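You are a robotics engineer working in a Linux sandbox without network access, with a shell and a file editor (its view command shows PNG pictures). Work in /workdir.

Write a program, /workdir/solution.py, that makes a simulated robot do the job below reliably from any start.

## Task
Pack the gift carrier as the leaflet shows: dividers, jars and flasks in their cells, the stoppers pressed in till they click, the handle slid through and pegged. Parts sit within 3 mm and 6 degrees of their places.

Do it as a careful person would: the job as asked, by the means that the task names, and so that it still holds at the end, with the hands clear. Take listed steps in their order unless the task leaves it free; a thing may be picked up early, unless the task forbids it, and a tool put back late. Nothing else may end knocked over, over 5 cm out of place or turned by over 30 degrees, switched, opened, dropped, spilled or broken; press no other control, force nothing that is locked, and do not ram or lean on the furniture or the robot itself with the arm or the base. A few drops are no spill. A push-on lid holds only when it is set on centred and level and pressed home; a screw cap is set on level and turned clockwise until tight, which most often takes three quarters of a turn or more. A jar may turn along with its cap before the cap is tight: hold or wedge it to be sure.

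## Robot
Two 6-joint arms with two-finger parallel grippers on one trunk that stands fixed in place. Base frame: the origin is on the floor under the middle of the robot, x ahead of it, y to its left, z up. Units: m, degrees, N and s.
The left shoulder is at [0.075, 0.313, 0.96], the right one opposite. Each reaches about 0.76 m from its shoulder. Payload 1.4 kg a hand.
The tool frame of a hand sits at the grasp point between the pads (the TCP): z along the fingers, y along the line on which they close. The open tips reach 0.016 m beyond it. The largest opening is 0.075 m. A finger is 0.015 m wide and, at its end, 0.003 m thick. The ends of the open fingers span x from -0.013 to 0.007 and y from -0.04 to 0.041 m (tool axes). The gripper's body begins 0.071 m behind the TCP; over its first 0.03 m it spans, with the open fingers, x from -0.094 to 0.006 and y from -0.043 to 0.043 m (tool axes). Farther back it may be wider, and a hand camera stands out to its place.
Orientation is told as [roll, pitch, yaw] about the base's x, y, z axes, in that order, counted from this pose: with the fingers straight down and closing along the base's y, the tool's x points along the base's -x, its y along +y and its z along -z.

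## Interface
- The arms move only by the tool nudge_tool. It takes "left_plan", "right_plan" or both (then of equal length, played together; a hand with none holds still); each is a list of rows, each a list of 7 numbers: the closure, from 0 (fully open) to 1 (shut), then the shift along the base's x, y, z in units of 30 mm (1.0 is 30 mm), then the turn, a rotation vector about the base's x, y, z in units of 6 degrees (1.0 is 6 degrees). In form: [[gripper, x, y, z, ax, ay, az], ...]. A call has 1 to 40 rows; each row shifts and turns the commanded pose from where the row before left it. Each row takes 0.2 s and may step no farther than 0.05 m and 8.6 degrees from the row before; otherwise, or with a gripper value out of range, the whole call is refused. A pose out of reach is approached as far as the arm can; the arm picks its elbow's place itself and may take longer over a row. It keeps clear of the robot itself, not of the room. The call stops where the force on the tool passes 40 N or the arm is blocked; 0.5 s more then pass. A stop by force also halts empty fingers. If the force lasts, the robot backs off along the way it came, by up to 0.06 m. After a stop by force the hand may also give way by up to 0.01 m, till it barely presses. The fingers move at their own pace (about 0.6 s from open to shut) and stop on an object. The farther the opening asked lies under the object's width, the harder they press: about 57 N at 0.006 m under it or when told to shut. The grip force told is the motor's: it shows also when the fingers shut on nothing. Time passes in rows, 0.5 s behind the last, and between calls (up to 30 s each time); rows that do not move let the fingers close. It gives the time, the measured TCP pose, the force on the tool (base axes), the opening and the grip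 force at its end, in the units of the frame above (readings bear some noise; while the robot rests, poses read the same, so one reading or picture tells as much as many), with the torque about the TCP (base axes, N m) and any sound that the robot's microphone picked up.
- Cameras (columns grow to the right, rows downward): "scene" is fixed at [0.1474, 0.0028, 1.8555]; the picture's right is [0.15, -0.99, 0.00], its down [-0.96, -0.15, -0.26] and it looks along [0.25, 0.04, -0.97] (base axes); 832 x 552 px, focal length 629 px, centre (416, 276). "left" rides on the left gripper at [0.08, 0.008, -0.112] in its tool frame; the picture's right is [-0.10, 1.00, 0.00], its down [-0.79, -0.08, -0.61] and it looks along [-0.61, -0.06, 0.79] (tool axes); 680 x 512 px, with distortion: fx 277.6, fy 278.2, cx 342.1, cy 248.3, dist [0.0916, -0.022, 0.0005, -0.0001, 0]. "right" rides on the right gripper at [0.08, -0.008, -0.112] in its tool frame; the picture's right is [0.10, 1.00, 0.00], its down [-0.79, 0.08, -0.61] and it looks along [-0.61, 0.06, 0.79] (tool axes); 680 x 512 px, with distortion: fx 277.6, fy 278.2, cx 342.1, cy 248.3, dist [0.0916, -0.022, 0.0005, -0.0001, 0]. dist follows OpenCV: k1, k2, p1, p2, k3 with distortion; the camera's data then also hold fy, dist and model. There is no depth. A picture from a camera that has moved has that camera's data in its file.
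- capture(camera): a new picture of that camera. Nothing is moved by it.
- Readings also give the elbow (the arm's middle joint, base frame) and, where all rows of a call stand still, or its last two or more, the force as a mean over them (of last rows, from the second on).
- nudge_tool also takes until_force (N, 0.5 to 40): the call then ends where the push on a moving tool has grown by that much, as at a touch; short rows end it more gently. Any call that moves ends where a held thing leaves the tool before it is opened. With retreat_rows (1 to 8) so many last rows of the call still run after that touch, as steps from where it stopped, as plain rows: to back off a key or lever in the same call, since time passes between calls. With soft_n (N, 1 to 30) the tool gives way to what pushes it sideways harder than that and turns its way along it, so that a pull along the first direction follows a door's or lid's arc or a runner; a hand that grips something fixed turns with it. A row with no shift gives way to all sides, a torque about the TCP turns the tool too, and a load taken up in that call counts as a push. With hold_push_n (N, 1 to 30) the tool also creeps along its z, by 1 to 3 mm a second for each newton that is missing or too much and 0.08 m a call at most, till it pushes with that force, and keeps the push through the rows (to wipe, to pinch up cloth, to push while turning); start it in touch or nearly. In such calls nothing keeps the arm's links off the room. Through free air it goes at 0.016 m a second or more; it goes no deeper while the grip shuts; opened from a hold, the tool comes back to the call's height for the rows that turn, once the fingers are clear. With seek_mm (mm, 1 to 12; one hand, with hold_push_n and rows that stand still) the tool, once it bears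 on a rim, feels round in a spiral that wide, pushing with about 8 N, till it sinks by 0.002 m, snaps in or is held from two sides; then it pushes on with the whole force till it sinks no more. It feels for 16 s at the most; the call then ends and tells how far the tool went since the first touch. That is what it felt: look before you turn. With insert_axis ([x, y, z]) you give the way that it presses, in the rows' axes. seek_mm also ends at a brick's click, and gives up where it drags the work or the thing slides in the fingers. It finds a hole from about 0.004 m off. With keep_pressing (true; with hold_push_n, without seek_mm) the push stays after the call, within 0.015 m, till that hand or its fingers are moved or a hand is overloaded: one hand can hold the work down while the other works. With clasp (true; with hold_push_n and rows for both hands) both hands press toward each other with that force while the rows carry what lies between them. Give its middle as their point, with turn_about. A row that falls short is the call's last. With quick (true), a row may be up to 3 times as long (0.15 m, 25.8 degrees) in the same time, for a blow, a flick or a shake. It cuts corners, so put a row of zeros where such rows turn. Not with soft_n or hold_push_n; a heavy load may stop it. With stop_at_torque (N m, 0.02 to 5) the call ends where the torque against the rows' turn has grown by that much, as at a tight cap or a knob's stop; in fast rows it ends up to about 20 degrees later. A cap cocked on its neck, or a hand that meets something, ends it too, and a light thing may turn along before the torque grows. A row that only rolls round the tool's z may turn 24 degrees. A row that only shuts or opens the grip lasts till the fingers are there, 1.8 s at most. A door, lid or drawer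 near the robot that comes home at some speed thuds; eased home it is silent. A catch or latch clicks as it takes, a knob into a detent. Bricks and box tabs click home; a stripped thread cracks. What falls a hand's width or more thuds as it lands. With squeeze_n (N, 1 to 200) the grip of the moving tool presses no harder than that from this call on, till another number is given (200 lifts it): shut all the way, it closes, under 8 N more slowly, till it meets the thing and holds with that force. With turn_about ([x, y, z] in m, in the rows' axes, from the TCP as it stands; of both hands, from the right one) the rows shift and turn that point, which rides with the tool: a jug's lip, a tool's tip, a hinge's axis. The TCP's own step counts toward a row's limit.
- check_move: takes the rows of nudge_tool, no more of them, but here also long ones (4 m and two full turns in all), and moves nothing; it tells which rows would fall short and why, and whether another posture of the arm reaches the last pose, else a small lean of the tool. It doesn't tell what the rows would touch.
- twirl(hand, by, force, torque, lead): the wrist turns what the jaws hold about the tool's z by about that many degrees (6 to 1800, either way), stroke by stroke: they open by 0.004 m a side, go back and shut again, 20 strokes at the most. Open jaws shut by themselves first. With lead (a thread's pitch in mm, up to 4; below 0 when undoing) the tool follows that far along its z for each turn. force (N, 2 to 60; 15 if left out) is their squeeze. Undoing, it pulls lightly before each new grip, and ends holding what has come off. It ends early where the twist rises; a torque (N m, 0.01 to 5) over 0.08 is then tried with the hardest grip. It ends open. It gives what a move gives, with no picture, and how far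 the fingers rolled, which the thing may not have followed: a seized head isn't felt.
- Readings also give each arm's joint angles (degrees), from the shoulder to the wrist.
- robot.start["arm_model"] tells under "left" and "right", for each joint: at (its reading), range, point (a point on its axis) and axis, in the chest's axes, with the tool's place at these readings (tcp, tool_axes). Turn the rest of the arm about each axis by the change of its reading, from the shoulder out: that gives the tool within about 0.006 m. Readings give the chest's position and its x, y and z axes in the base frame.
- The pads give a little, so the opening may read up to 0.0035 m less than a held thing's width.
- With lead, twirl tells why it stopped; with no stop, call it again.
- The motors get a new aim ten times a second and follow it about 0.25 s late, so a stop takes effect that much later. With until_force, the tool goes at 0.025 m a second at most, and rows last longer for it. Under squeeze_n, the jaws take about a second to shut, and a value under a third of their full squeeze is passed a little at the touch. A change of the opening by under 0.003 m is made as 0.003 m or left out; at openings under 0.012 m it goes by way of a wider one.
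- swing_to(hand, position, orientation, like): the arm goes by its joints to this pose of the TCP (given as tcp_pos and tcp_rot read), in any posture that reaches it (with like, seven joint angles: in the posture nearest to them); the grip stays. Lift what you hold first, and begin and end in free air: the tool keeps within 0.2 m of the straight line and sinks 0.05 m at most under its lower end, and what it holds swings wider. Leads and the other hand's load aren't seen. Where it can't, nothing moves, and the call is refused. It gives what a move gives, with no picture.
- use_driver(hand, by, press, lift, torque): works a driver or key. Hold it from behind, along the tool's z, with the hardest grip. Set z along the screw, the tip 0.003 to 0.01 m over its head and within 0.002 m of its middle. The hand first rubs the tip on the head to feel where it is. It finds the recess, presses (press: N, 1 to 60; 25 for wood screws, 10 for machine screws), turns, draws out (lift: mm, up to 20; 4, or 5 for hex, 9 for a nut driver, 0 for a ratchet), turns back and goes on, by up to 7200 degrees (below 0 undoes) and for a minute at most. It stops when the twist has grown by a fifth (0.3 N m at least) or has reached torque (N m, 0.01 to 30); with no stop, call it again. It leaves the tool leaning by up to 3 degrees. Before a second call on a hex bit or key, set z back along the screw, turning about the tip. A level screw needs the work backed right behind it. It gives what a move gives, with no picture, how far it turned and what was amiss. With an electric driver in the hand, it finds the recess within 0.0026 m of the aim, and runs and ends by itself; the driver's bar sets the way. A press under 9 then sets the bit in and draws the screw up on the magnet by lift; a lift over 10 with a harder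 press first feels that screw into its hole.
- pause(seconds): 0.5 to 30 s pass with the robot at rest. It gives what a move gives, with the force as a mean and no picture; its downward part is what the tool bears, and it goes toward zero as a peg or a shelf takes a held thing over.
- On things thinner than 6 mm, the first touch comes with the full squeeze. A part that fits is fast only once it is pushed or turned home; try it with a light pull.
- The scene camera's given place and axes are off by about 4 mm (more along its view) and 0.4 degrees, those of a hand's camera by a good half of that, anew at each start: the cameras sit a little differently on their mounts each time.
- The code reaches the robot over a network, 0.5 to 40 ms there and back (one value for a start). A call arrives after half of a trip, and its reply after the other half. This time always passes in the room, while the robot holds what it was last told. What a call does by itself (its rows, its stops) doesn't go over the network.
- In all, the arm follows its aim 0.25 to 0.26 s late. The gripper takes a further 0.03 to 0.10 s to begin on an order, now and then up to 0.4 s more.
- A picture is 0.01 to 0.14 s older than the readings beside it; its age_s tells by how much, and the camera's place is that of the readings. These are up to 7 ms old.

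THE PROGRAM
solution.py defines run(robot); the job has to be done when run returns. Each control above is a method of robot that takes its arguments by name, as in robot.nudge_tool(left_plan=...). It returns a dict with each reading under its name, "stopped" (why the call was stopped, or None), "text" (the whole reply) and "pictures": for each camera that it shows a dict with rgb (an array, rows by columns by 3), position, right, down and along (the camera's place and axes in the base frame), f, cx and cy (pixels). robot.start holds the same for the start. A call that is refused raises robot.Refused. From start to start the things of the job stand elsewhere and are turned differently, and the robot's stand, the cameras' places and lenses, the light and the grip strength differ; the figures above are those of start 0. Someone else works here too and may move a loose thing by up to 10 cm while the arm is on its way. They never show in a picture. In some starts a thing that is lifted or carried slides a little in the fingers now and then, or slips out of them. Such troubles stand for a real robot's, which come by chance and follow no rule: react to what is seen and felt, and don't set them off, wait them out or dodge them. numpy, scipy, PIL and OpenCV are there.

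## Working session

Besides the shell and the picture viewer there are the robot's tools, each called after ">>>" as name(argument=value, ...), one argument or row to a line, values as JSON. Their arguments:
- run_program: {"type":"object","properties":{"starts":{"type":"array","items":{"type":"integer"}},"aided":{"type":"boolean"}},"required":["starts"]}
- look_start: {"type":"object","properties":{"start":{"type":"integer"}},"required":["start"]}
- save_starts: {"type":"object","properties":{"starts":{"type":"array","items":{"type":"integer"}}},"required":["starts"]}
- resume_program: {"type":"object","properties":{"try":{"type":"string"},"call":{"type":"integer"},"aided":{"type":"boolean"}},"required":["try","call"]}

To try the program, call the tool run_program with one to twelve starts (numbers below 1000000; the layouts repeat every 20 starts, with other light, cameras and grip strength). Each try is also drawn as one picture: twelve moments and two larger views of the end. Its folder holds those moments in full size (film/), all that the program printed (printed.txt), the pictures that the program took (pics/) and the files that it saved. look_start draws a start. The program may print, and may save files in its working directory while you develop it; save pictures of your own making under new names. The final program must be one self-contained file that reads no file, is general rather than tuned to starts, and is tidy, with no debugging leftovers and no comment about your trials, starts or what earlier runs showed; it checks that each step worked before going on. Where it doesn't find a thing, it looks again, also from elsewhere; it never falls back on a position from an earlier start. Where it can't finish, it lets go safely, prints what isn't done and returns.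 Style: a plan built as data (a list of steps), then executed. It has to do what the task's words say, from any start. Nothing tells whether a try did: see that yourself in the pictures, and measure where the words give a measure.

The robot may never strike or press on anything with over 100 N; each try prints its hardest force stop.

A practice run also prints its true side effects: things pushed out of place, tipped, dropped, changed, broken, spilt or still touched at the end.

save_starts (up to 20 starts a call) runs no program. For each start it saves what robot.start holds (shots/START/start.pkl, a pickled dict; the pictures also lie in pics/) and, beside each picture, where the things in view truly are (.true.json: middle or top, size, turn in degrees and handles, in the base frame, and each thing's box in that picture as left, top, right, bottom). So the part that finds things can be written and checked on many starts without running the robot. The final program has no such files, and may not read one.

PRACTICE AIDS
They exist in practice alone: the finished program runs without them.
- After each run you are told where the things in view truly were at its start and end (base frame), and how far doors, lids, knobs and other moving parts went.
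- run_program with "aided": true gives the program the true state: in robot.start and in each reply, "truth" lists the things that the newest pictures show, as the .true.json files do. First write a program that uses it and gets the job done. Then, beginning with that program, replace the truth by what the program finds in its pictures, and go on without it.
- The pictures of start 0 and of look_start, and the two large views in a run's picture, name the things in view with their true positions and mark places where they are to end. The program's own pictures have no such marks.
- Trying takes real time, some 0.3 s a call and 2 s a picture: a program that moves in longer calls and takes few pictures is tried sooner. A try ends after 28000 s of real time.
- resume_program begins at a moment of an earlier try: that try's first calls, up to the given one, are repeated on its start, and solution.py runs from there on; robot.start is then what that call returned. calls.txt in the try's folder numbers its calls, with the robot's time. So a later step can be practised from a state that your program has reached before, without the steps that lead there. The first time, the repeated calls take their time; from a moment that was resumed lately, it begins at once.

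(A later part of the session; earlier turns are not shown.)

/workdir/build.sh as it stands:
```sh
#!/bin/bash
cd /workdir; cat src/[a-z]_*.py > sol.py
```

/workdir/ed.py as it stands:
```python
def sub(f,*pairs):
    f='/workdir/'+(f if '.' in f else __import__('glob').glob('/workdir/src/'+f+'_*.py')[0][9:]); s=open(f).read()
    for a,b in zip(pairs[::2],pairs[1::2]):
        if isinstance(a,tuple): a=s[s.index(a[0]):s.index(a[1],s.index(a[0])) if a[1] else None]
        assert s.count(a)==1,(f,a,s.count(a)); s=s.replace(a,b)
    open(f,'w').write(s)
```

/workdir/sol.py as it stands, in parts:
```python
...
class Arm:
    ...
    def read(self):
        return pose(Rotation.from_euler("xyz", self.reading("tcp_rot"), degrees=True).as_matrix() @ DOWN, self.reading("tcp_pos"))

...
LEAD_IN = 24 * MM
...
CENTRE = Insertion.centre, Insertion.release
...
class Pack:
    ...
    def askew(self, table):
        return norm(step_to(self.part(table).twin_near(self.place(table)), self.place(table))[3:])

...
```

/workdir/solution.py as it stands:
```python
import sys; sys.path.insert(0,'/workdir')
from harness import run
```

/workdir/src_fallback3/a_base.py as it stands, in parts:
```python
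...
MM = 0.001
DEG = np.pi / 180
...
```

View /workdir/v/x.jpg

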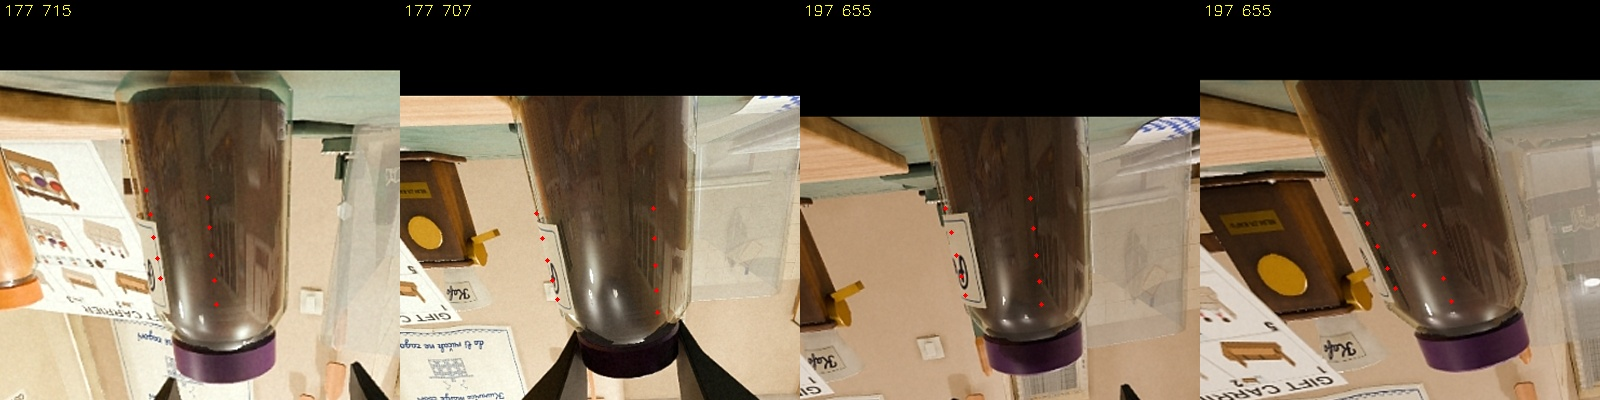

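```bash
cd /workdir && python - <<'EOF'
from ed import sub
sub('n', '''not (thing and thing.refits > 3)''', '''not (thing and thing.refits > (5 if self.kind.filled else 3))''',
'''            back = 0.5 * MM if self.ending is CENTRE else self.narrows[-1] + LEAD_IN
            if not self.kind.filled or self.askew(table) < 12 * DEG:
''','''            if not self.kind.filled or self.askew(table) < 12 * DEG:
                back = 0.5 * MM if self.ending is CENTRE else self.narrows[-1] + LEAD_IN
''')
EOF
./build.sh; cat src/a_base.py src/b_chain.py src/c_view.py src/i_rig.py
```

```text
"""Packs the gift carrier as its leaflet shows.

The arms read their poses some degrees off, so the program first calibrates them from their own
cameras. It then finds every part by matching its outline in several pictures, and works through
PLAN. Lengths are in metres and angles in radians; poses are 4x4 matrices in the base frame.
"""
import collections
import contextlib
import copy
import itertools

import cv2
import numpy as np
from scipy import sparse
from scipy.sparse.csgraph import connected_components, dijkstra
from scipy.spatial.transform import Rotation

MM = 0.001
DEG = np.pi / 180
EX, EY, EZ = np.eye(3)
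DOWN = np.diag([-1.0, 1.0, -1.0])
SIDES = {"left": 1, "right": -1}
TABLE = 0.760
BOARD = 0.770


class Trouble(Exception):
    """An action did not work out; the step that it belongs to may be tried again."""


class Lost(Trouble):
    """A thing is not where it was thought to be."""


class NoWay(Trouble):
    """No free way or grip has been found for a hand."""


class Blocked(Trouble):
    """Something holds a hand back."""


# ---------------------------------------------------------------- geometry

def dot(a, b):
    return np.einsum("...i,...i", a, b)


def norm(v):
    return np.sqrt(dot(v, v))


def unit(v):
    v = np.asarray(v, float)
    return v / (norm(v)[..., None] + 1e-12)


def wrap(angle):
    return (angle + np.pi) % (2 * np.pi) - np.pi


def turn(vector):
    return Rotation.from_rotvec(np.reshape(vector, (-1, 3))).as_matrix().reshape(*np.shape(vector), 3)


def pose(R=np.eye(3), p=(0, 0, 0)):
    R, p = np.asarray(R, float), np.asarray(p, float)
    T = np.zeros(np.broadcast_shapes(R.shape[:-2], p.shape[:-1]) + (4, 4))
    T[..., :3, :3], T[..., :3, 3], T[..., 3, 3] = R, p, 1
    return T


def inverse(T):
    R = np.swapaxes(T[..., :3, :3], -1, -2)
    return pose(R, -(R @ T[..., :3, 3:])[..., 0])


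def carry(T, points):
    """The points of a body that has pose T, or each of a stack of poses."""
    return points @ np.swapaxes(T[..., :3, :3], -1, -2) + T[..., None, :3, 3]


def moved(T, shift):
    return pose(T[..., :3, :3], T[..., :3, 3] + shift)


def step_to(A, B):
    """The shift and the turn, in base axes, that lead from pose A to pose B."""
    shift, spin = B[..., :3, 3] - A[..., :3, 3], B[..., :3, :3] @ np.swapaxes(A[..., :3, :3], -1, -2)
    return np.concatenate([shift, Rotation.from_matrix(spin.reshape(-1, 3, 3)).as_rotvec().reshape(shift.shape)], -1)


def stepped(T, step):
    return pose(turn(step[..., 3:]) @ T[..., :3, :3], T[..., :3, 3] + step[..., :3])


def angle_between(a, b):
    return np.arccos(np.clip(dot(unit(a), unit(b)), -1, 1))


def heading(v):
    return np.arctan2(v[..., 1], v[..., 0])


def squared_up(R):
    U, _, V = np.linalg.svd(R)
    return U @ V


# ---------------------------------------------------------------- kinematics

class Chain:
    """Kinematics of one arm, with the errors of its readings.

    Its six angles are the yaw, three pitches, the wrist's swing and the tool's roll. `errors` holds
    the joints' offsets, their sag under the arm's weight, the camera's seat and the arm's stand, six
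    numbers each.
    """

    def __init__(self, start, side):
        model = start["arm_model"][side]
        chest = np.array(start["chest axes"]).T
        real = [0, 1, 3, 4, 5, 6]
        points = np.array(model["point"])[real] @ chest.T + start["chest position"]
        axes = unit(np.array(model["axis"])[real] @ chest.T)
        tool = pose(squared_up(chest @ np.array(model["tool_axes"]).T), chest @ model["tcp"] + start["chest position"])
        wrist = points[4] + axes[4] * ((points[5] - points[4]) @ axes[4])
        self.base = np.array([points[0, 0], points[0, 1], points[1, 2]])
        self.links = norm(np.diff([self.base, *points[1:4], wrist], axis=0))
        self.wrist = carry(inverse(tool), wrist[None])[0]
        here = self.angles(tool)
        sign = np.sign(np.sum(self.frames(here)[2] * axes, axis=1))
        travel = (np.array(model["range"]) - np.array(model["at"])[:, None])[real] * DEG
        ends = here[:, None] + sign[:, None] * travel
        self.low, self.high = ends.min(axis=1), ends.max(axis=1)
        self.low[2] = 8 * DEG
        look = Rotation.from_euler("xyz", [-37.73, 0, 90 + 5.6 * SIDES[side]], degrees=True)
        self.given_mount = pose(look.as_matrix(), [0.0797, 0.0078 * SIDES[side], -0.112])
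        self.errors = np.zeros(24)

    def angles(self, T):
        """Joint angles for a tool pose, or for a stack of them; NaN where the arm is too short."""
        R = T[..., :3, :3]
        w = T[..., :3, 3] + R @ self.wrist - self.base
        yaw = heading(w)
        out = np.stack([np.cos(yaw), np.sin(yaw), 0 * yaw], -1)
        z = R[..., 2]
        dip = np.arctan2(-z[..., 2], dot(z, out))
        swing = np.arcsin(np.clip(dot(z, np.cross(EZ, out)), -1, 1))
        across = np.sin(dip)[..., None] * out + np.cos(dip)[..., None] * EZ
        roll = np.arctan2(dot(across, R[..., 1]), -dot(across, R[..., 0]))
        l0, l1, l2, l3 = self.links
        r = norm(w[..., :2]) - l0 - l3 * np.cos(dip)
        h = -w[..., 2] - l3 * np.sin(dip)
        with np.errstate(invalid="ignore"):
            elbow = np.arccos((r * r + h * h - l1 * l1 - l2 * l2) / (2 * l1 * l2))
        shoulder = np.arctan2(h, r) - np.arctan2(l2 * np.sin(elbow), l1 + l2 * np.cos(elbow))
        return np.stack([yaw, shoulder, elbow, wrap(dip - shoulder - elbow), swing, roll], -1)

    def frames(self, q):
        """The tool's pose, and a point and the axis of each joint."""
        cos, sin = np.cos(q)[..., None], np.sin(q)[..., None]
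        out = cos[..., 0, :] * EX + sin[..., 0, :] * EY
        side = np.cross(EZ, out)
        points, dip = [self.base + 0 * out], 0 * q[..., :1]
        for k, length in enumerate(self.links):
            dip = dip + (q[..., k:k + 1] if k else 0)
            ahead = np.cos(dip) * out - np.sin(dip) * EZ
            points.append(points[-1] + length * ahead)
        across = np.sin(dip) * out + np.cos(dip) * EZ
        z = cos[..., 4, :] * ahead + sin[..., 4, :] * side
        y = cos[..., 4, :] * side - sin[..., 4, :] * ahead
        R = np.stack([sin[..., 5, :] * y - cos[..., 5, :] * across, sin[..., 5, :] * across + cos[..., 5, :] * y, z], -1)
        axes = np.stack([EZ + 0 * out, side, side, side, across, z], -2)
        return pose(R, points[-1] - R @ self.wrist), np.stack(points + points[-1:], -2), axes

    def tool(self, q):
        return self.frames(q)[0]

    def weight(self, q):
        """The torque of the arm's own weight on each joint."""
        tool, points, axes = self.frames(q)
        p = np.moveaxis(points, -2, 0)
        middles = [(p[1] + p[2]) / 2, (p[2] + p[3]) / 2, p[3], p[4], p[4] + 0.06 * tool[..., :3, 2]]
        torque = np.zeros(q.shape)
        for link, (middle, mass) in enumerate(zip(middles, (1.5, 1.0, 0.5, 0.4, 0.7))):
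            about = dot(np.cross(middle[..., None, :] - points, -9.81 * mass * EZ), axes)
            torque[..., :link + 2] += about[..., :link + 2]
        return torque

    def slip(self, q):
        """How far the joints truly lie from their readings."""
        return self.errors[:6] + self.errors[6:12] * self.weight(q)

    def true_angles(self, read):
        q = self.angles(read)
        return q + self.slip(q)

    def as_read(self, q):
        """The tool pose that is read when the joints truly stand at q."""
        return self.tool(q - self.slip(q - self.errors[:6]))

    def slack(self, q):
        """How far the joints are from their ends; negative out of reach."""
        q = q - self.errors[:6]
        return np.nan_to_num(np.minimum(q - self.low, self.high - q).min(axis=-1), nan=-1)

    @property
    def mount(self):
        return stepped(self.given_mount, self.errors[12:18])

    @property
    def stand(self):
        return stepped(np.eye(4), self.errors[18:])

    def solve(self, T):
        """True joint angles for a true tool pose."""
        return self.angles(inverse(self.stand) @ T)

    def place(self, q):
        """The true tool pose at true joint angles."""
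        return self.stand @ self.tool(q)

    def camera(self, read):
        return self.place(self.true_angles(read)) @ self.mount


# ---------------------------------------------------------------- pictures

class View:
    """A picture, with the best known pose of its camera and the pose and opening that were read of each hand."""

    def __init__(self, name, picture, hands=None):
        self.name, self.hands = name, hands
        self.rgb = np.ascontiguousarray(picture["rgb"])
        self.focal = np.array([picture["f"], picture.get("fy", picture["f"])])
        self.centre = np.array([picture["cx"], picture["cy"]])
        self.dist = np.array(picture.get("dist", np.zeros(5)), float)
        axes = squared_up(np.stack([picture["right"], picture["down"], picture["along"]], 1))
        self.T = pose(axes, picture["position"])
        self.size = np.array(self.rgb.shape[1::-1])
        self.cache = {}
        self.cover([])

    def project(self, points):
        """Pixels of points in the base frame; far outside for what the camera cannot see."""
        x, y, depth = (points @ axis - self.T[:3, 3] @ axis for axis in self.T[:3, :3].T)
        x, y = x / np.maximum(depth, 1e-6), y / np.maximum(depth, 1e-6)
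        r2 = np.minimum(x * x + y * y, 3.0)
        k1, k2, p1, p2, k3 = self.dist
        gain = 1 + r2 * (k1 + r2 * (k2 + r2 * k3))
        u = x * gain + 2 * p1 * x * y + p2 * (r2 + 2 * x * x)
        v = y * gain + 2 * p2 * x * y + p1 * (r2 + 2 * y * y)
        return np.stack([u * self.focal[0] + self.centre[0], v * self.focal[1] + self.centre[1]], -1).clip(-2e4, 2e4)

    def cover(self, pieces):
        """Marks what convex pieces of the robot, given as sets of points, take up in the picture."""
        self.pieces, covered = pieces, np.zeros(self.rgb.shape[:2], np.uint8)
        covered[[0, -1]] = covered[:, [0, -1]] = 1
        for points in pieces:
            points = points[(points - self.T[:3, 3]) @ self.T[:3, 2] > 0.01]
            if len(points):
                cv2.fillConvexPoly(covered, cv2.convexHull(np.round(self.project(points)).astype(np.int32)), 1)
        self.free = 1 - cv2.dilate(covered, np.ones((7, 7)))

    def normalised(self, pixels):
        K = np.array([[self.focal[0], 0, self.centre[0]], [0, self.focal[1], self.centre[1]], [0, 0, 1]])
        return cv2.undistortPointsIter(np.float64(pixels)[:, None], K, self.dist, None, None, (3, 30, 1e-8))[:, 0]

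    def rays(self, normalised):
        return unit(np.c_[normalised, np.ones(len(normalised))] @ self.T[:3, :3].T)


def sample(image, pixels):
    """Values of an image at an array of pixels; 0 outside."""
    flat = pixels.reshape(-1, 2).astype(np.float32)
    padded = np.resize(flat, (len(flat) // 1024 + 1, 1024, 2))
    values = cv2.remap(image, padded, None, cv2.INTER_LINEAR)
    return values.reshape(-1, *image.shape[2:])[:len(flat)].reshape(pixels.shape[:-1] + image.shape[2:])


# ---------------------------------------------------------------- the robot in its room

STATIONS = np.array([
    [37, -89, 77, 94, -6, 37], [35, -55, 44, 93, -35, -105], [62, -80, 93, 85, -36, -79], [37, -111, 125, 76, -54, -98],
    [-25, -118, 102, 92, 10, 60], [-43, -108, 114, 41, -4, -95], [-14, -97, 90, 85, -2, -26], [-10, -73, 68, 91, 9, -38],
    [-34, -57, 45, 86, 9, -101], [-39, -58, 48, 88, 2, 107], [-34, -77, 92, 77, 63, 98], [34, -72, 67, 75, -3, 104]]) * DEG
TRUNK = box((-400, 145), (-420, 420), (0, 925)) + box((-400, 128), (-128, 128), (0, 1108))
UNSEEN_ROOM = box((-400, 2000), (-2000, 2000), (0, 945)) + box((610, 2000), (-2000, 2000), (0, 1100))


class Rig:
    """The robot with what it knows of its surroundings."""

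    def __init__(self, robot):
        self.robot, self.reply = robot, robot.start
        self.draw = np.random.default_rng(0)
        self.arms = {side: Arm(self, side) for side in SIDES}
        self.table = self.overhead = self.last_trouble = None
        self.surveyed = self.reviewed = self.snapped = False
        self.tried = collections.Counter()

    @property
    def holder(self):
        return next((arm for arm in self.arms.values() if arm.held), None)

    def other(self, arm):
        return next(each for each in self.arms.values() if each is not arm)

    def surroundings(self, *but):
        return TRUNK + (self.table.room + self.table.fittings + self.table.solids(*but) if self.table else UNSEEN_ROOM)

    def obstacles(self, arm):
        other = self.other(arm)
        return self.surroundings(arm.held) + other.solids(other.q)

    def station(self, arm, number=0):
        """Joint angles from which a hand's camera sees the table; the first of them is out of the way."""
        s = SIDES[arm.side]
        return STATIONS[number] * [s, 1, 1, 1, s, s]

    def look(self, name):
        view = View(name, self.robot.capture(camera=name)["pictures"][name],
                    {side: (arm.read, arm.opening) for side, arm in self.arms.items()})
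        if name in self.arms:
            arm = self.arms[name]
            read = view.T @ inverse(arm.chain.given_mount)
            arm.offsets.append(step_to(read, arm.read))
            view.hands[name] = stepped(read, np.median(arm.offsets, axis=0)), arm.opening
            view.T = arm.chain.camera(view.hands[name][0])
        elif self.overhead is not None:
            view.T = self.overhead
        self.mask(view)
        return view

    def mask(self, view):
        pieces = []
        for side, arm in self.arms.items():
            read, opening = view.hands[side]
            if side == view.name:
                pieces += arm.pieces(view.T @ inverse(arm.chain.mount), opening)[:-6]
            else:
                pieces += arm.pieces(arm.chain.place(arm.chain.true_angles(read)), opening)
        view.cover(pieces)

    def tour(self):
        """Pictures of the table from above and from the stations of each free arm; later tours vary the stations."""
        views, arms = [], [arm for arm in self.arms.values() if not arm.held]
        for arm in arms:
            self.park(arm)
        for arm in arms:
            for number in [*range(1, len(STATIONS)), 0]:
                variation = self.draw.uniform(-1, 1, 6) * [5, 1, 1, 4, 6, 8] * DEG * bool(self.table and number)
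                with contextlib.suppress(NoWay):
                    arm.travel(self.station(arm, number) + variation, OPEN if number % 2 == 0 else 0.0)
                    views.append(self.look(arm.side))
        return views + [self.look("scene")]

    def calibrate(self, views):
        """Works out the errors of the arms and cameras from the views of a tour, and with them the table."""
        chains = {side: arm.chain for side, arm in self.arms.items()}
        seats = {side: camera_seat(chain, [view for view in views if view.name == side]) for side, chain in chains.items()}
        for side, chain in chains.items():
            chain.errors = np.r_[ERROR_MEAN[:12], seats[side][0], np.zeros(6)]
        for view in views[:-1]:
            view.T = chains[view.name].camera(view.hands[view.name][0])
            self.mask(view)
        calibration = Calibration(chains, views, seats)
        calibration.adjust([30, 30, 20, 10, 10, 5, 5, 3, 2, 2, 1, 1, 0.7, 0.7, 0.5])
        green = tint_map(views, GREEN, AREA + BOARD * EZ)
        boards = [[shape, find_board(shape, side, views, green).T, BOARD] for shape, side in ((GLASS_BOARD, 1), (CARD_BOARD, -1))]
        calibration.adjust([4, 4, 3, 3, 2, 2, 1.5, 1.5, 1, 1, 1, 1], boards)
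        for view in views:
            self.mask(view)
        self.overhead = views[-1].T
        self.table = Table(views, [T for _, T, _ in boards], calibration.points[calibration.sure])

    def park(self, arm):
        if norm(arm.q - self.station(arm)) > 10 * DEG:
            arm.travel(self.station(arm), OPEN, rest=0)
```

```bash
cd /workdir && cat src/j_find.py; python - <<'EOF'
import ast,re,collections
s=open('sol.py').read(); t=ast.parse(s)
names=collections.Counter(re.findall(r'[A-Za-z_]\w*',s))
defs=set()
for n in ast.walk(t):
    if isinstance(n,(ast.FunctionDef,ast.ClassDef)): defs.add(n.name)
    if isinstance(n,ast.Name) and isinstance(n.ctx,ast.Store): defs.add(n.id)
    if isinstance(n,ast.Attribute) and isinstance(n.ctx,ast.Store): defs.add(n.attr)
    if isinstance(n,ast.arg): defs.add(n.arg)
    if isinstance(n,(ast.Import,ast.ImportFrom)): defs|={a.asname or a.name for a in n.names}
print('once:',[d for d in defs if names[d]<2])
L=s.split('\n'); print(len(L),'long',sum(len(l)>130 for l in L),sum(len(l)>140 for l in L),max(map(len,L)))
print([l for l in L if 'print(' in l or 'open(' in l or 'truth' in l])
print([l.strip() for l in L if '#' in l and not l.startswith('# ---')])
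EOF
```

```text
# ---------------------------------------------------------------- finding things

CELL = 3 * MM
CLUTTER_HEIGHT = 140
AREA = np.stack(np.meshgrid(np.arange(0.15, 0.78, CELL), np.arange(-0.72, 0.78, CELL), 0.0, indexing="ij"), -1)[:, :, 0]


def cell_of(point):
    return tuple(np.clip(np.round((point[..., :2] - AREA[0, 0, :2]) / CELL).astype(int), 0, np.array(AREA.shape[:2]) - 1).T)


def likeness(view, pixels, tint):
    """How well the colour at the pixels suits a tint, from 0 to 1."""
    if "tones" not in view.cache:
        lightness, a, b = np.moveaxis(lab_image(view), -1, 0)
        hue, chroma, light = np.arctan2(b, a) / np.float32(DEG), np.hypot(a, b), lightness + 16
        wood = (np.abs(hue - WOOD[0]) < WOOD[1]) & (chroma > 25) & (view.free > 0)
        usual = [np.percentile(tone[wood], share) if wood.sum() > 500 else default
                 for tone, share, default in ((hue, 50, WOOD[0]), (light, 80, 78), (chroma / light, 30, 0.45))]
        view.cache["tones"] = np.dstack([hue - usual[0] + WOOD[0], light / usual[1], chroma / light / usual[2]]).astype(np.float32)
    off = (sample(view.cache["tones"], np.round(pixels))[..., :len(tint) // 2] - tint[::2]) / tint[1::2]
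    return np.exp(-0.5 * dot(off, off))


def tint_map(views, tint, points):
    """How well the views agree that a tint is at each of the points; the nearer a view, the more it counts."""
    total, count = 0.0, 0.3
    for view in views:
        pixels = view.project(points)
        sight = view.T[:3, 3] - points
        weight = sample(view.free, np.round(pixels)) * np.maximum(sight[..., 2], 0) * view.focal[0] / 1000 / dot(sight, sight)
        total, count = total + weight * likeness(view, pixels, tint), count + weight
    return np.float32(total / count)


def spots_of(mark, votes, yaws):
    """Where a mark that lies about the origin covers votes and has none round it: how well, the place and the yaw."""
    reach = int(norm(mark.halves).max() / CELL) + 6
    span = np.stack(np.meshgrid(*[np.arange(-reach, reach + 1) * CELL] * 2, 0.0, indexing="ij"), -1)[:, :, 0]
    found = []
    for yaw in yaws * DEG:
        gap = mark.gap(span @ turn(yaw * EZ))
        inside, around = gap < CELL / 2, (gap > CELL) & (gap < 5 * CELL)
        response = cv2.filter2D(votes, -1, np.float32(inside / inside.sum() - around / around.sum()))
        peaks = (response == cv2.dilate(response, np.ones((7, 7)))) & (response > 0.07)
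        found += zip(response[peaks], AREA[peaks], itertools.repeat(yaw))
    return found


def find_board(shape, side, views, green):
    """A board is an oblong with the table's green all round it, within reach on its own side of the robot."""
    found = spots_of(Solids(np.eye(4), shape.solids.halves[0], [False]), 1 - green, np.arange(-114, -65, 2))
    found, matches = [spot for spot in found if spot[1][1] * side > 0 and spot[1][0] < 0.62], []
    while found and len(matches) < 3:
        _, place, yaw = max(found, key=lambda spot: spot[0])
        found = [spot for spot in found if norm(spot[1] - place) > 20 * MM or abs(spot[2] - yaw) > 5 * DEG]
        T = pose(turn(yaw * EZ), place + BOARD * EZ)
        matches.append(fit(shape, T, views, freedom((4, 4, 8), (0.7, 0.7, 1.2)), reaches=(16, 10, 6, 3, 2), seeds=1200))
    if not matches:
        raise Lost("a board is not in sight")
    return max(matches, key=lambda match: match.score)


def best_views(kind, T, views, others, most):
    """The views that show most of a thing, and largest."""
    points = carry(T, kind.probes)
    worth = np.array([in_sight(view, points, others).mean() * view.focal[0] / norm(view.T[:3, 3] - points.mean(axis=0))
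                      for view in views])
    return [views[k] for k in np.argsort(-worth)[:most] if worth[k] > 0.2 * worth.max()]


def leeway(kind, T, shift, lift, tilt, yaw):
    """How a thing at rest may differ from pose T: in place, height, tilt and yaw, in millimetres and degrees."""
    ways = freedom((shift, shift, lift), (tilt, tilt, yaw))
    if kind.round:
        ways[3:] -= np.outer(T[:3, 2], T[:3, 2] @ ways[3:])
    ways[:3] += np.cross(T[:3, :3] @ kind.middle, ways[3:].T).T
    return ways


def has_tint(kind, T, views, others):
    """Whether the views show a kind's colour where its mark would be."""
    points = carry(T, kind.patch)
    weights, values = [], []
    for view in views:
        values.append(likeness(view, view.project(points[in_sight(view, points, others)]), kind.tint_at(T)))
        weights.append(np.full(len(values[-1]), view.focal[0] / norm(view.T[:3, 3] - T[:3, 3])))
    return np.concatenate(weights) @ (np.concatenate(values) - 0.24) > 0


def best_of(kind, poses, views, others):
    """The best match that is reached from some rough poses of one thing."""
    size, shape = kind.radius / MM, kind.shape
    views = best_views(kind, poses[0], views, others, 10)

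    def merit(match):
        return match.score * (match.count > 15 * len(views))

    ways = min(2 + size / 8, 7), 1.5, 5 if kind.filled else 150 / size, 12 if kind.round else 3
    rough = [fit(shape, T, views[:5], leeway(kind, T, *ways), others, (14, 10, 6) if size > 30 else (8,)) for T in poses]
    best = max((fit(shape, match.T, views, leeway(kind, match.T, 2, 2, 200 / size, 200 / size), others, (5, 3, 2))
                for match in sorted(rough, key=merit)[-3:]), key=merit) if views else Match(poses[0])
    if not merit(best) or not has_tint(kind, best.T, views, others):
        return Match(best.T)
    for slid in (0, 0.25, -0.25, 0) * int(best.score < kind.sure + 0.05):
        T = moved(best.T, slid * kind.radius * best.T[:3, 2] * [1, 1, 0])
        best = max(best, fit(shape, T, views, leeway(kind, T, 3, 3, 8, 8), others, (12, 6, 3, 2), 1500), key=merit)
    return best


class Table:
    """The table with its two boards and its clutter, and the things of the job on it."""

    def __init__(self, views, boards, points):
        self.things, self.lost, self.bad_spots, self.berth = [], [], [], np.eye(4)
        self.lay(boards)
        green = tint_map(views, GREEN, AREA + TABLE * EZ) > 0.5
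        self.edge, self.end = AREA[np.argmax(green.mean(axis=1) > 0.2), np.argmax(green.mean(axis=0) > 0.2), :2]
        top = (AREA[..., 0] > self.edge) & (AREA[..., 1] > self.end)
        self.near = top & (AREA[..., 0] < max(T[0, 3] for T in boards) + 0.24)
        self.covered = top & ~green & (self.fittings.gap(AREA + (BOARD - 5 * MM) * EZ) > 12 * MM)
        self.tall = points[(points[:, 2] > TABLE + CLUTTER_HEIGHT * MM) & (points[:, 0] > boards[0][0, 3] + 0.15)]
        self.chart()

    def chart(self):
        """Maps the clutter: what covers the table in large patches from the far or the left side on, and what stands tall there."""
        if self.carrier:
            self.covered &= self.carrier.solids.gap(AREA + TABLE * EZ) > 20 * MM
            self.tall = self.tall[self.carrier.solids.gap(self.tall) > 20 * MM]
        patches = cv2.connectedComponents(cv2.morphologyEx(np.uint8(self.covered), cv2.MORPH_OPEN, np.ones((23, 23))))[1]
        clutter = np.isin(patches, np.r_[patches[-1], patches[:, -1]]) & (patches > 0)
        self.room = box((self.edge / MM, 2000), (self.end / MM, 2000), (0, TABLE / MM))
        for column in range(0, AREA.shape[1] - 6, 7):
            taken = clutter[:, column:column + 7].any(axis=1)
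            if taken.any():
                x, y = AREA[np.argmax(taken), column, :2] / MM
                self.room += box((x, 1200), (y, y + 21), (TABLE / MM, TABLE / MM + CLUTTER_HEIGHT))
        if len(self.tall) > 10:
            low, high = np.percentile(self.tall / MM, [3, 97], axis=0)
            self.room += box((low[0] - 15, 1200), (low[1] - 50, high[1] + 50), (TABLE / MM, high[2] + 60))
        self.open = self.near & ~clutter & (self.room.gap(AREA + (TABLE + 0.1) * EZ) > 0)

    def places_for(self, kind):
        """Where a kind may be. The carrier stands on the table itself, and is so large that it can pass for clutter."""
        return self.near & (self.ground < BOARD) if kind.shape is CARRIER else self.open

    def lay(self, boards):
        self.boards = boards
        self.fittings = GLASS_BOARD.solids.at(boards[0]) + CARD_BOARD.solids.at(boards[1])
        self.ground = np.where(self.fittings.gap(AREA + (BOARD - 5 * MM) * EZ) < 0, BOARD, TABLE)

    def follow_boards(self, views):
        """Notes where the boards are now, for they can be pushed."""
        self.lay([fit(shape, T, views, freedom((8, 8, 0), (0, 0, 2)), self.solids(), (24, 12, 6, 3, 2), 1500).T
                  for shape, T in zip((GLASS_BOARD, CARD_BOARD), self.boards)])

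    def others(self, *but):
        """All things but these and the small parts that ride on them."""
        return [thing for thing in self.things if thing not in but and not (thing.step and thing.step.on and thing.host in but)]

    def riders(self, thing):
        """The solids of the small parts that ride on a thing."""
        return sum((each.solids for each in self.things if each.host is thing and each.step.on), Solids())

    def solids(self, *but):
        return sum((thing.solids for thing in self.others(*but)), Solids())

    def screens(self, *but):
        """What may stand in a camera's way."""
        return sum((thing.opaque for thing in self.things if (thing.host if thing.clicked else thing) not in but), self.fittings)

    def of(self, kind):
        return [thing for thing in self.things if thing.kind is kind]

    @property
    def carrier(self):
        return next(iter(self.of(KINDS["carrier"])), None)

    def put(self, thing, T):
        """Notes a thing's new pose; what rides on it moves along."""
        for rider in self.things + self.lost:
            if rider.host is thing:
                self.put(rider, T @ inverse(thing.T) @ rider.T)
        thing.T = T

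    def lose(self, thing):
        self.things.remove(thing)
        self.lost.append(thing)
        for rider in [rider for rider in self.things if rider.host is thing]:
            self.lose(rider)

    def regain(self, thing):
        self.lost.remove(thing)
        self.things.append(thing)
        for rider in [rider for rider in self.lost if rider.host is thing]:
            self.regain(rider)

    def found(self, kind, T):
        """Notes a find, which is the nearest of the lost things of its kind, or else a new one."""
        lost = [thing for thing in self.lost if thing.kind is kind and not thing.host]
        if not lost:
            return self.things.append(Thing(kind, T))
        thing = min(lost, key=lambda each: norm(each.T[:3, 3] - T[:3, 3]))
        self.put(thing, Thing(kind, T).twin_near(thing.T))
        return self.regain(thing)

    def guesses(self, kind, views):
        """Groups of rough poses, one for each berth of a kind and each spot that the colours suggest, the best first."""
        for board, *place in BERTHS.get(kind.name, []):
            yield [self.boards[board] @ pose(p=np.array(place) * MM)]
        views, pieces = [copy.copy(view) for view in views], self.screens().skins(1)[len(self.fittings.poses):]
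        for view in views:
            view.cover(view.pieces + pieces)
        found, allowed = [], self.places_for(kind)
        for rest in kind.rests:
            centre = carry(rest, kind.centre[None])[0]
            points = AREA + (self.ground + centre[2])[..., None] * EZ
            maps = [tint_map(views, kind.tint_at(rest), points)]
            if kind.top and rest[2, 2] > 0.9:
                maps.insert(0, tint_map(views, kind.top, AREA + (self.ground + 2 * kind.middle[2])[..., None] * EZ))
            elif centre[2] < 40 * MM:
                not_green = tint_map(views, ANY_TINT, points) - tint_map(views, GREEN, points)
                maps.append(np.where(self.ground < BOARD, 0.5 * maps[0] + 0.5 * not_green ** 4, 0.5 * maps[0]))
            yaws = np.arange(-180, 0, 4) if not kind.round else np.arange(0, 180, 45 if abs(rest[2, 2]) < 0.9 else 180)
            for votes in maps:
                spots = [spot for spot in spots_of(kind.mark.at(moved(rest, -centre)), votes * allowed, yaws) if allowed[cell_of(spot[1])]]
                found += [(merit + (rank < 2), *spot) for rank, (merit, *spot) in enumerate(sorted(spots, key=lambda spot: -spot[0]))]
        found.sort(key=lambda spot: -spot[0])
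        while found:
            _, place, yaw = found[0]
            found = [spot for spot in found if norm(spot[1] - place) > kind.radius / 4 + 6 * MM
                     or not kind.round and abs(np.sin(spot[2] - yaw)) > 0.15]
            heights = {TABLE} if kind.shape is CARRIER else {self.ground[cell_of(place[:2] + step)] for step in circle(15 * MM, 8)}
            yield [kind.put_at(rest, place + height * EZ, each) for height in sorted(heights) for rest in kind.rests
                   for each in (np.arange(12) * 30 * DEG if kind.round and abs(rest[2, 2]) < 0.9 else [yaw])]

    def fits_in(self, kind, T):
        """Whether a pose keeps clear of what is known, give or take a little."""
        gaps = self.solids().gap(carry(T, kind.core)), self.fittings.gap(carry(T, kind.patch))
        on_table = self.places_for(kind)[cell_of(carry(T, kind.middle[None])[0])] and carry(T, kind.skin)[:, 2].min() > TABLE - 10 * MM
        return on_table and min(np.percentile(gap, 25) for gap in gaps) > -0.5 * MM

    def search(self, kind, views, hints, patience):
        """Adds the things of a kind that are missing, as far as the views show them; they may be at the poses `hints`."""
        wanted, doubtful = CONTENTS.get(kind.name, 1), []
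        if len(self.of(kind)) == wanted:
            return
        groups = ([T for T in poses if self.fits_in(kind, T)] for poses in self.guesses(kind, views))
        for poses in itertools.chain(([T] for T in hints), itertools.islice(filter(None, groups), patience + 2 * wanted)):
            match = best_of(kind, poses, views, self.screens())
            if match.score < kind.sure:
                doubtful += [match] * bool(match.score > kind.sure - 0.1)
            elif self.fits_in(kind, match.T):
                self.found(kind, match.T)
            if len(self.of(kind)) == wanted:
                return
        for match in sorted(doubtful, key=lambda match: -match.score):
            if len(self.of(kind)) < wanted and self.fits_in(kind, match.T):
                self.found(kind, match.T)


once: ['__add__']
2539 long 29 0 140
['    print(f"Trying again: {trouble}")', '    print("Not done: " + "; ".join(undone) if undone else "The carrier is packed.")']
['# Each has its origin in the middle of its underside as it stands in the carrier, and x along its length.', "# A vessel's label is on its -y side.", "WELL_LIT = 60 * MM  # From this height over its seat on, a vessel's label is out of the carrier's shadow.", 'SETBACKS = Trouble, ValueError, LookupError  # The last two are raised by sums on pictures that show too little.']
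```

```bash
cd /workdir && ./build.sh && cp sol.py solution.py && cp sol.py fallback4.py && rm -rf src_fallback4 && cp -r src src_fallback4 && python -c "import solution" && df -h . | tail -1
```

```text
/dev/vda        252G   25G   57G  30% /
```

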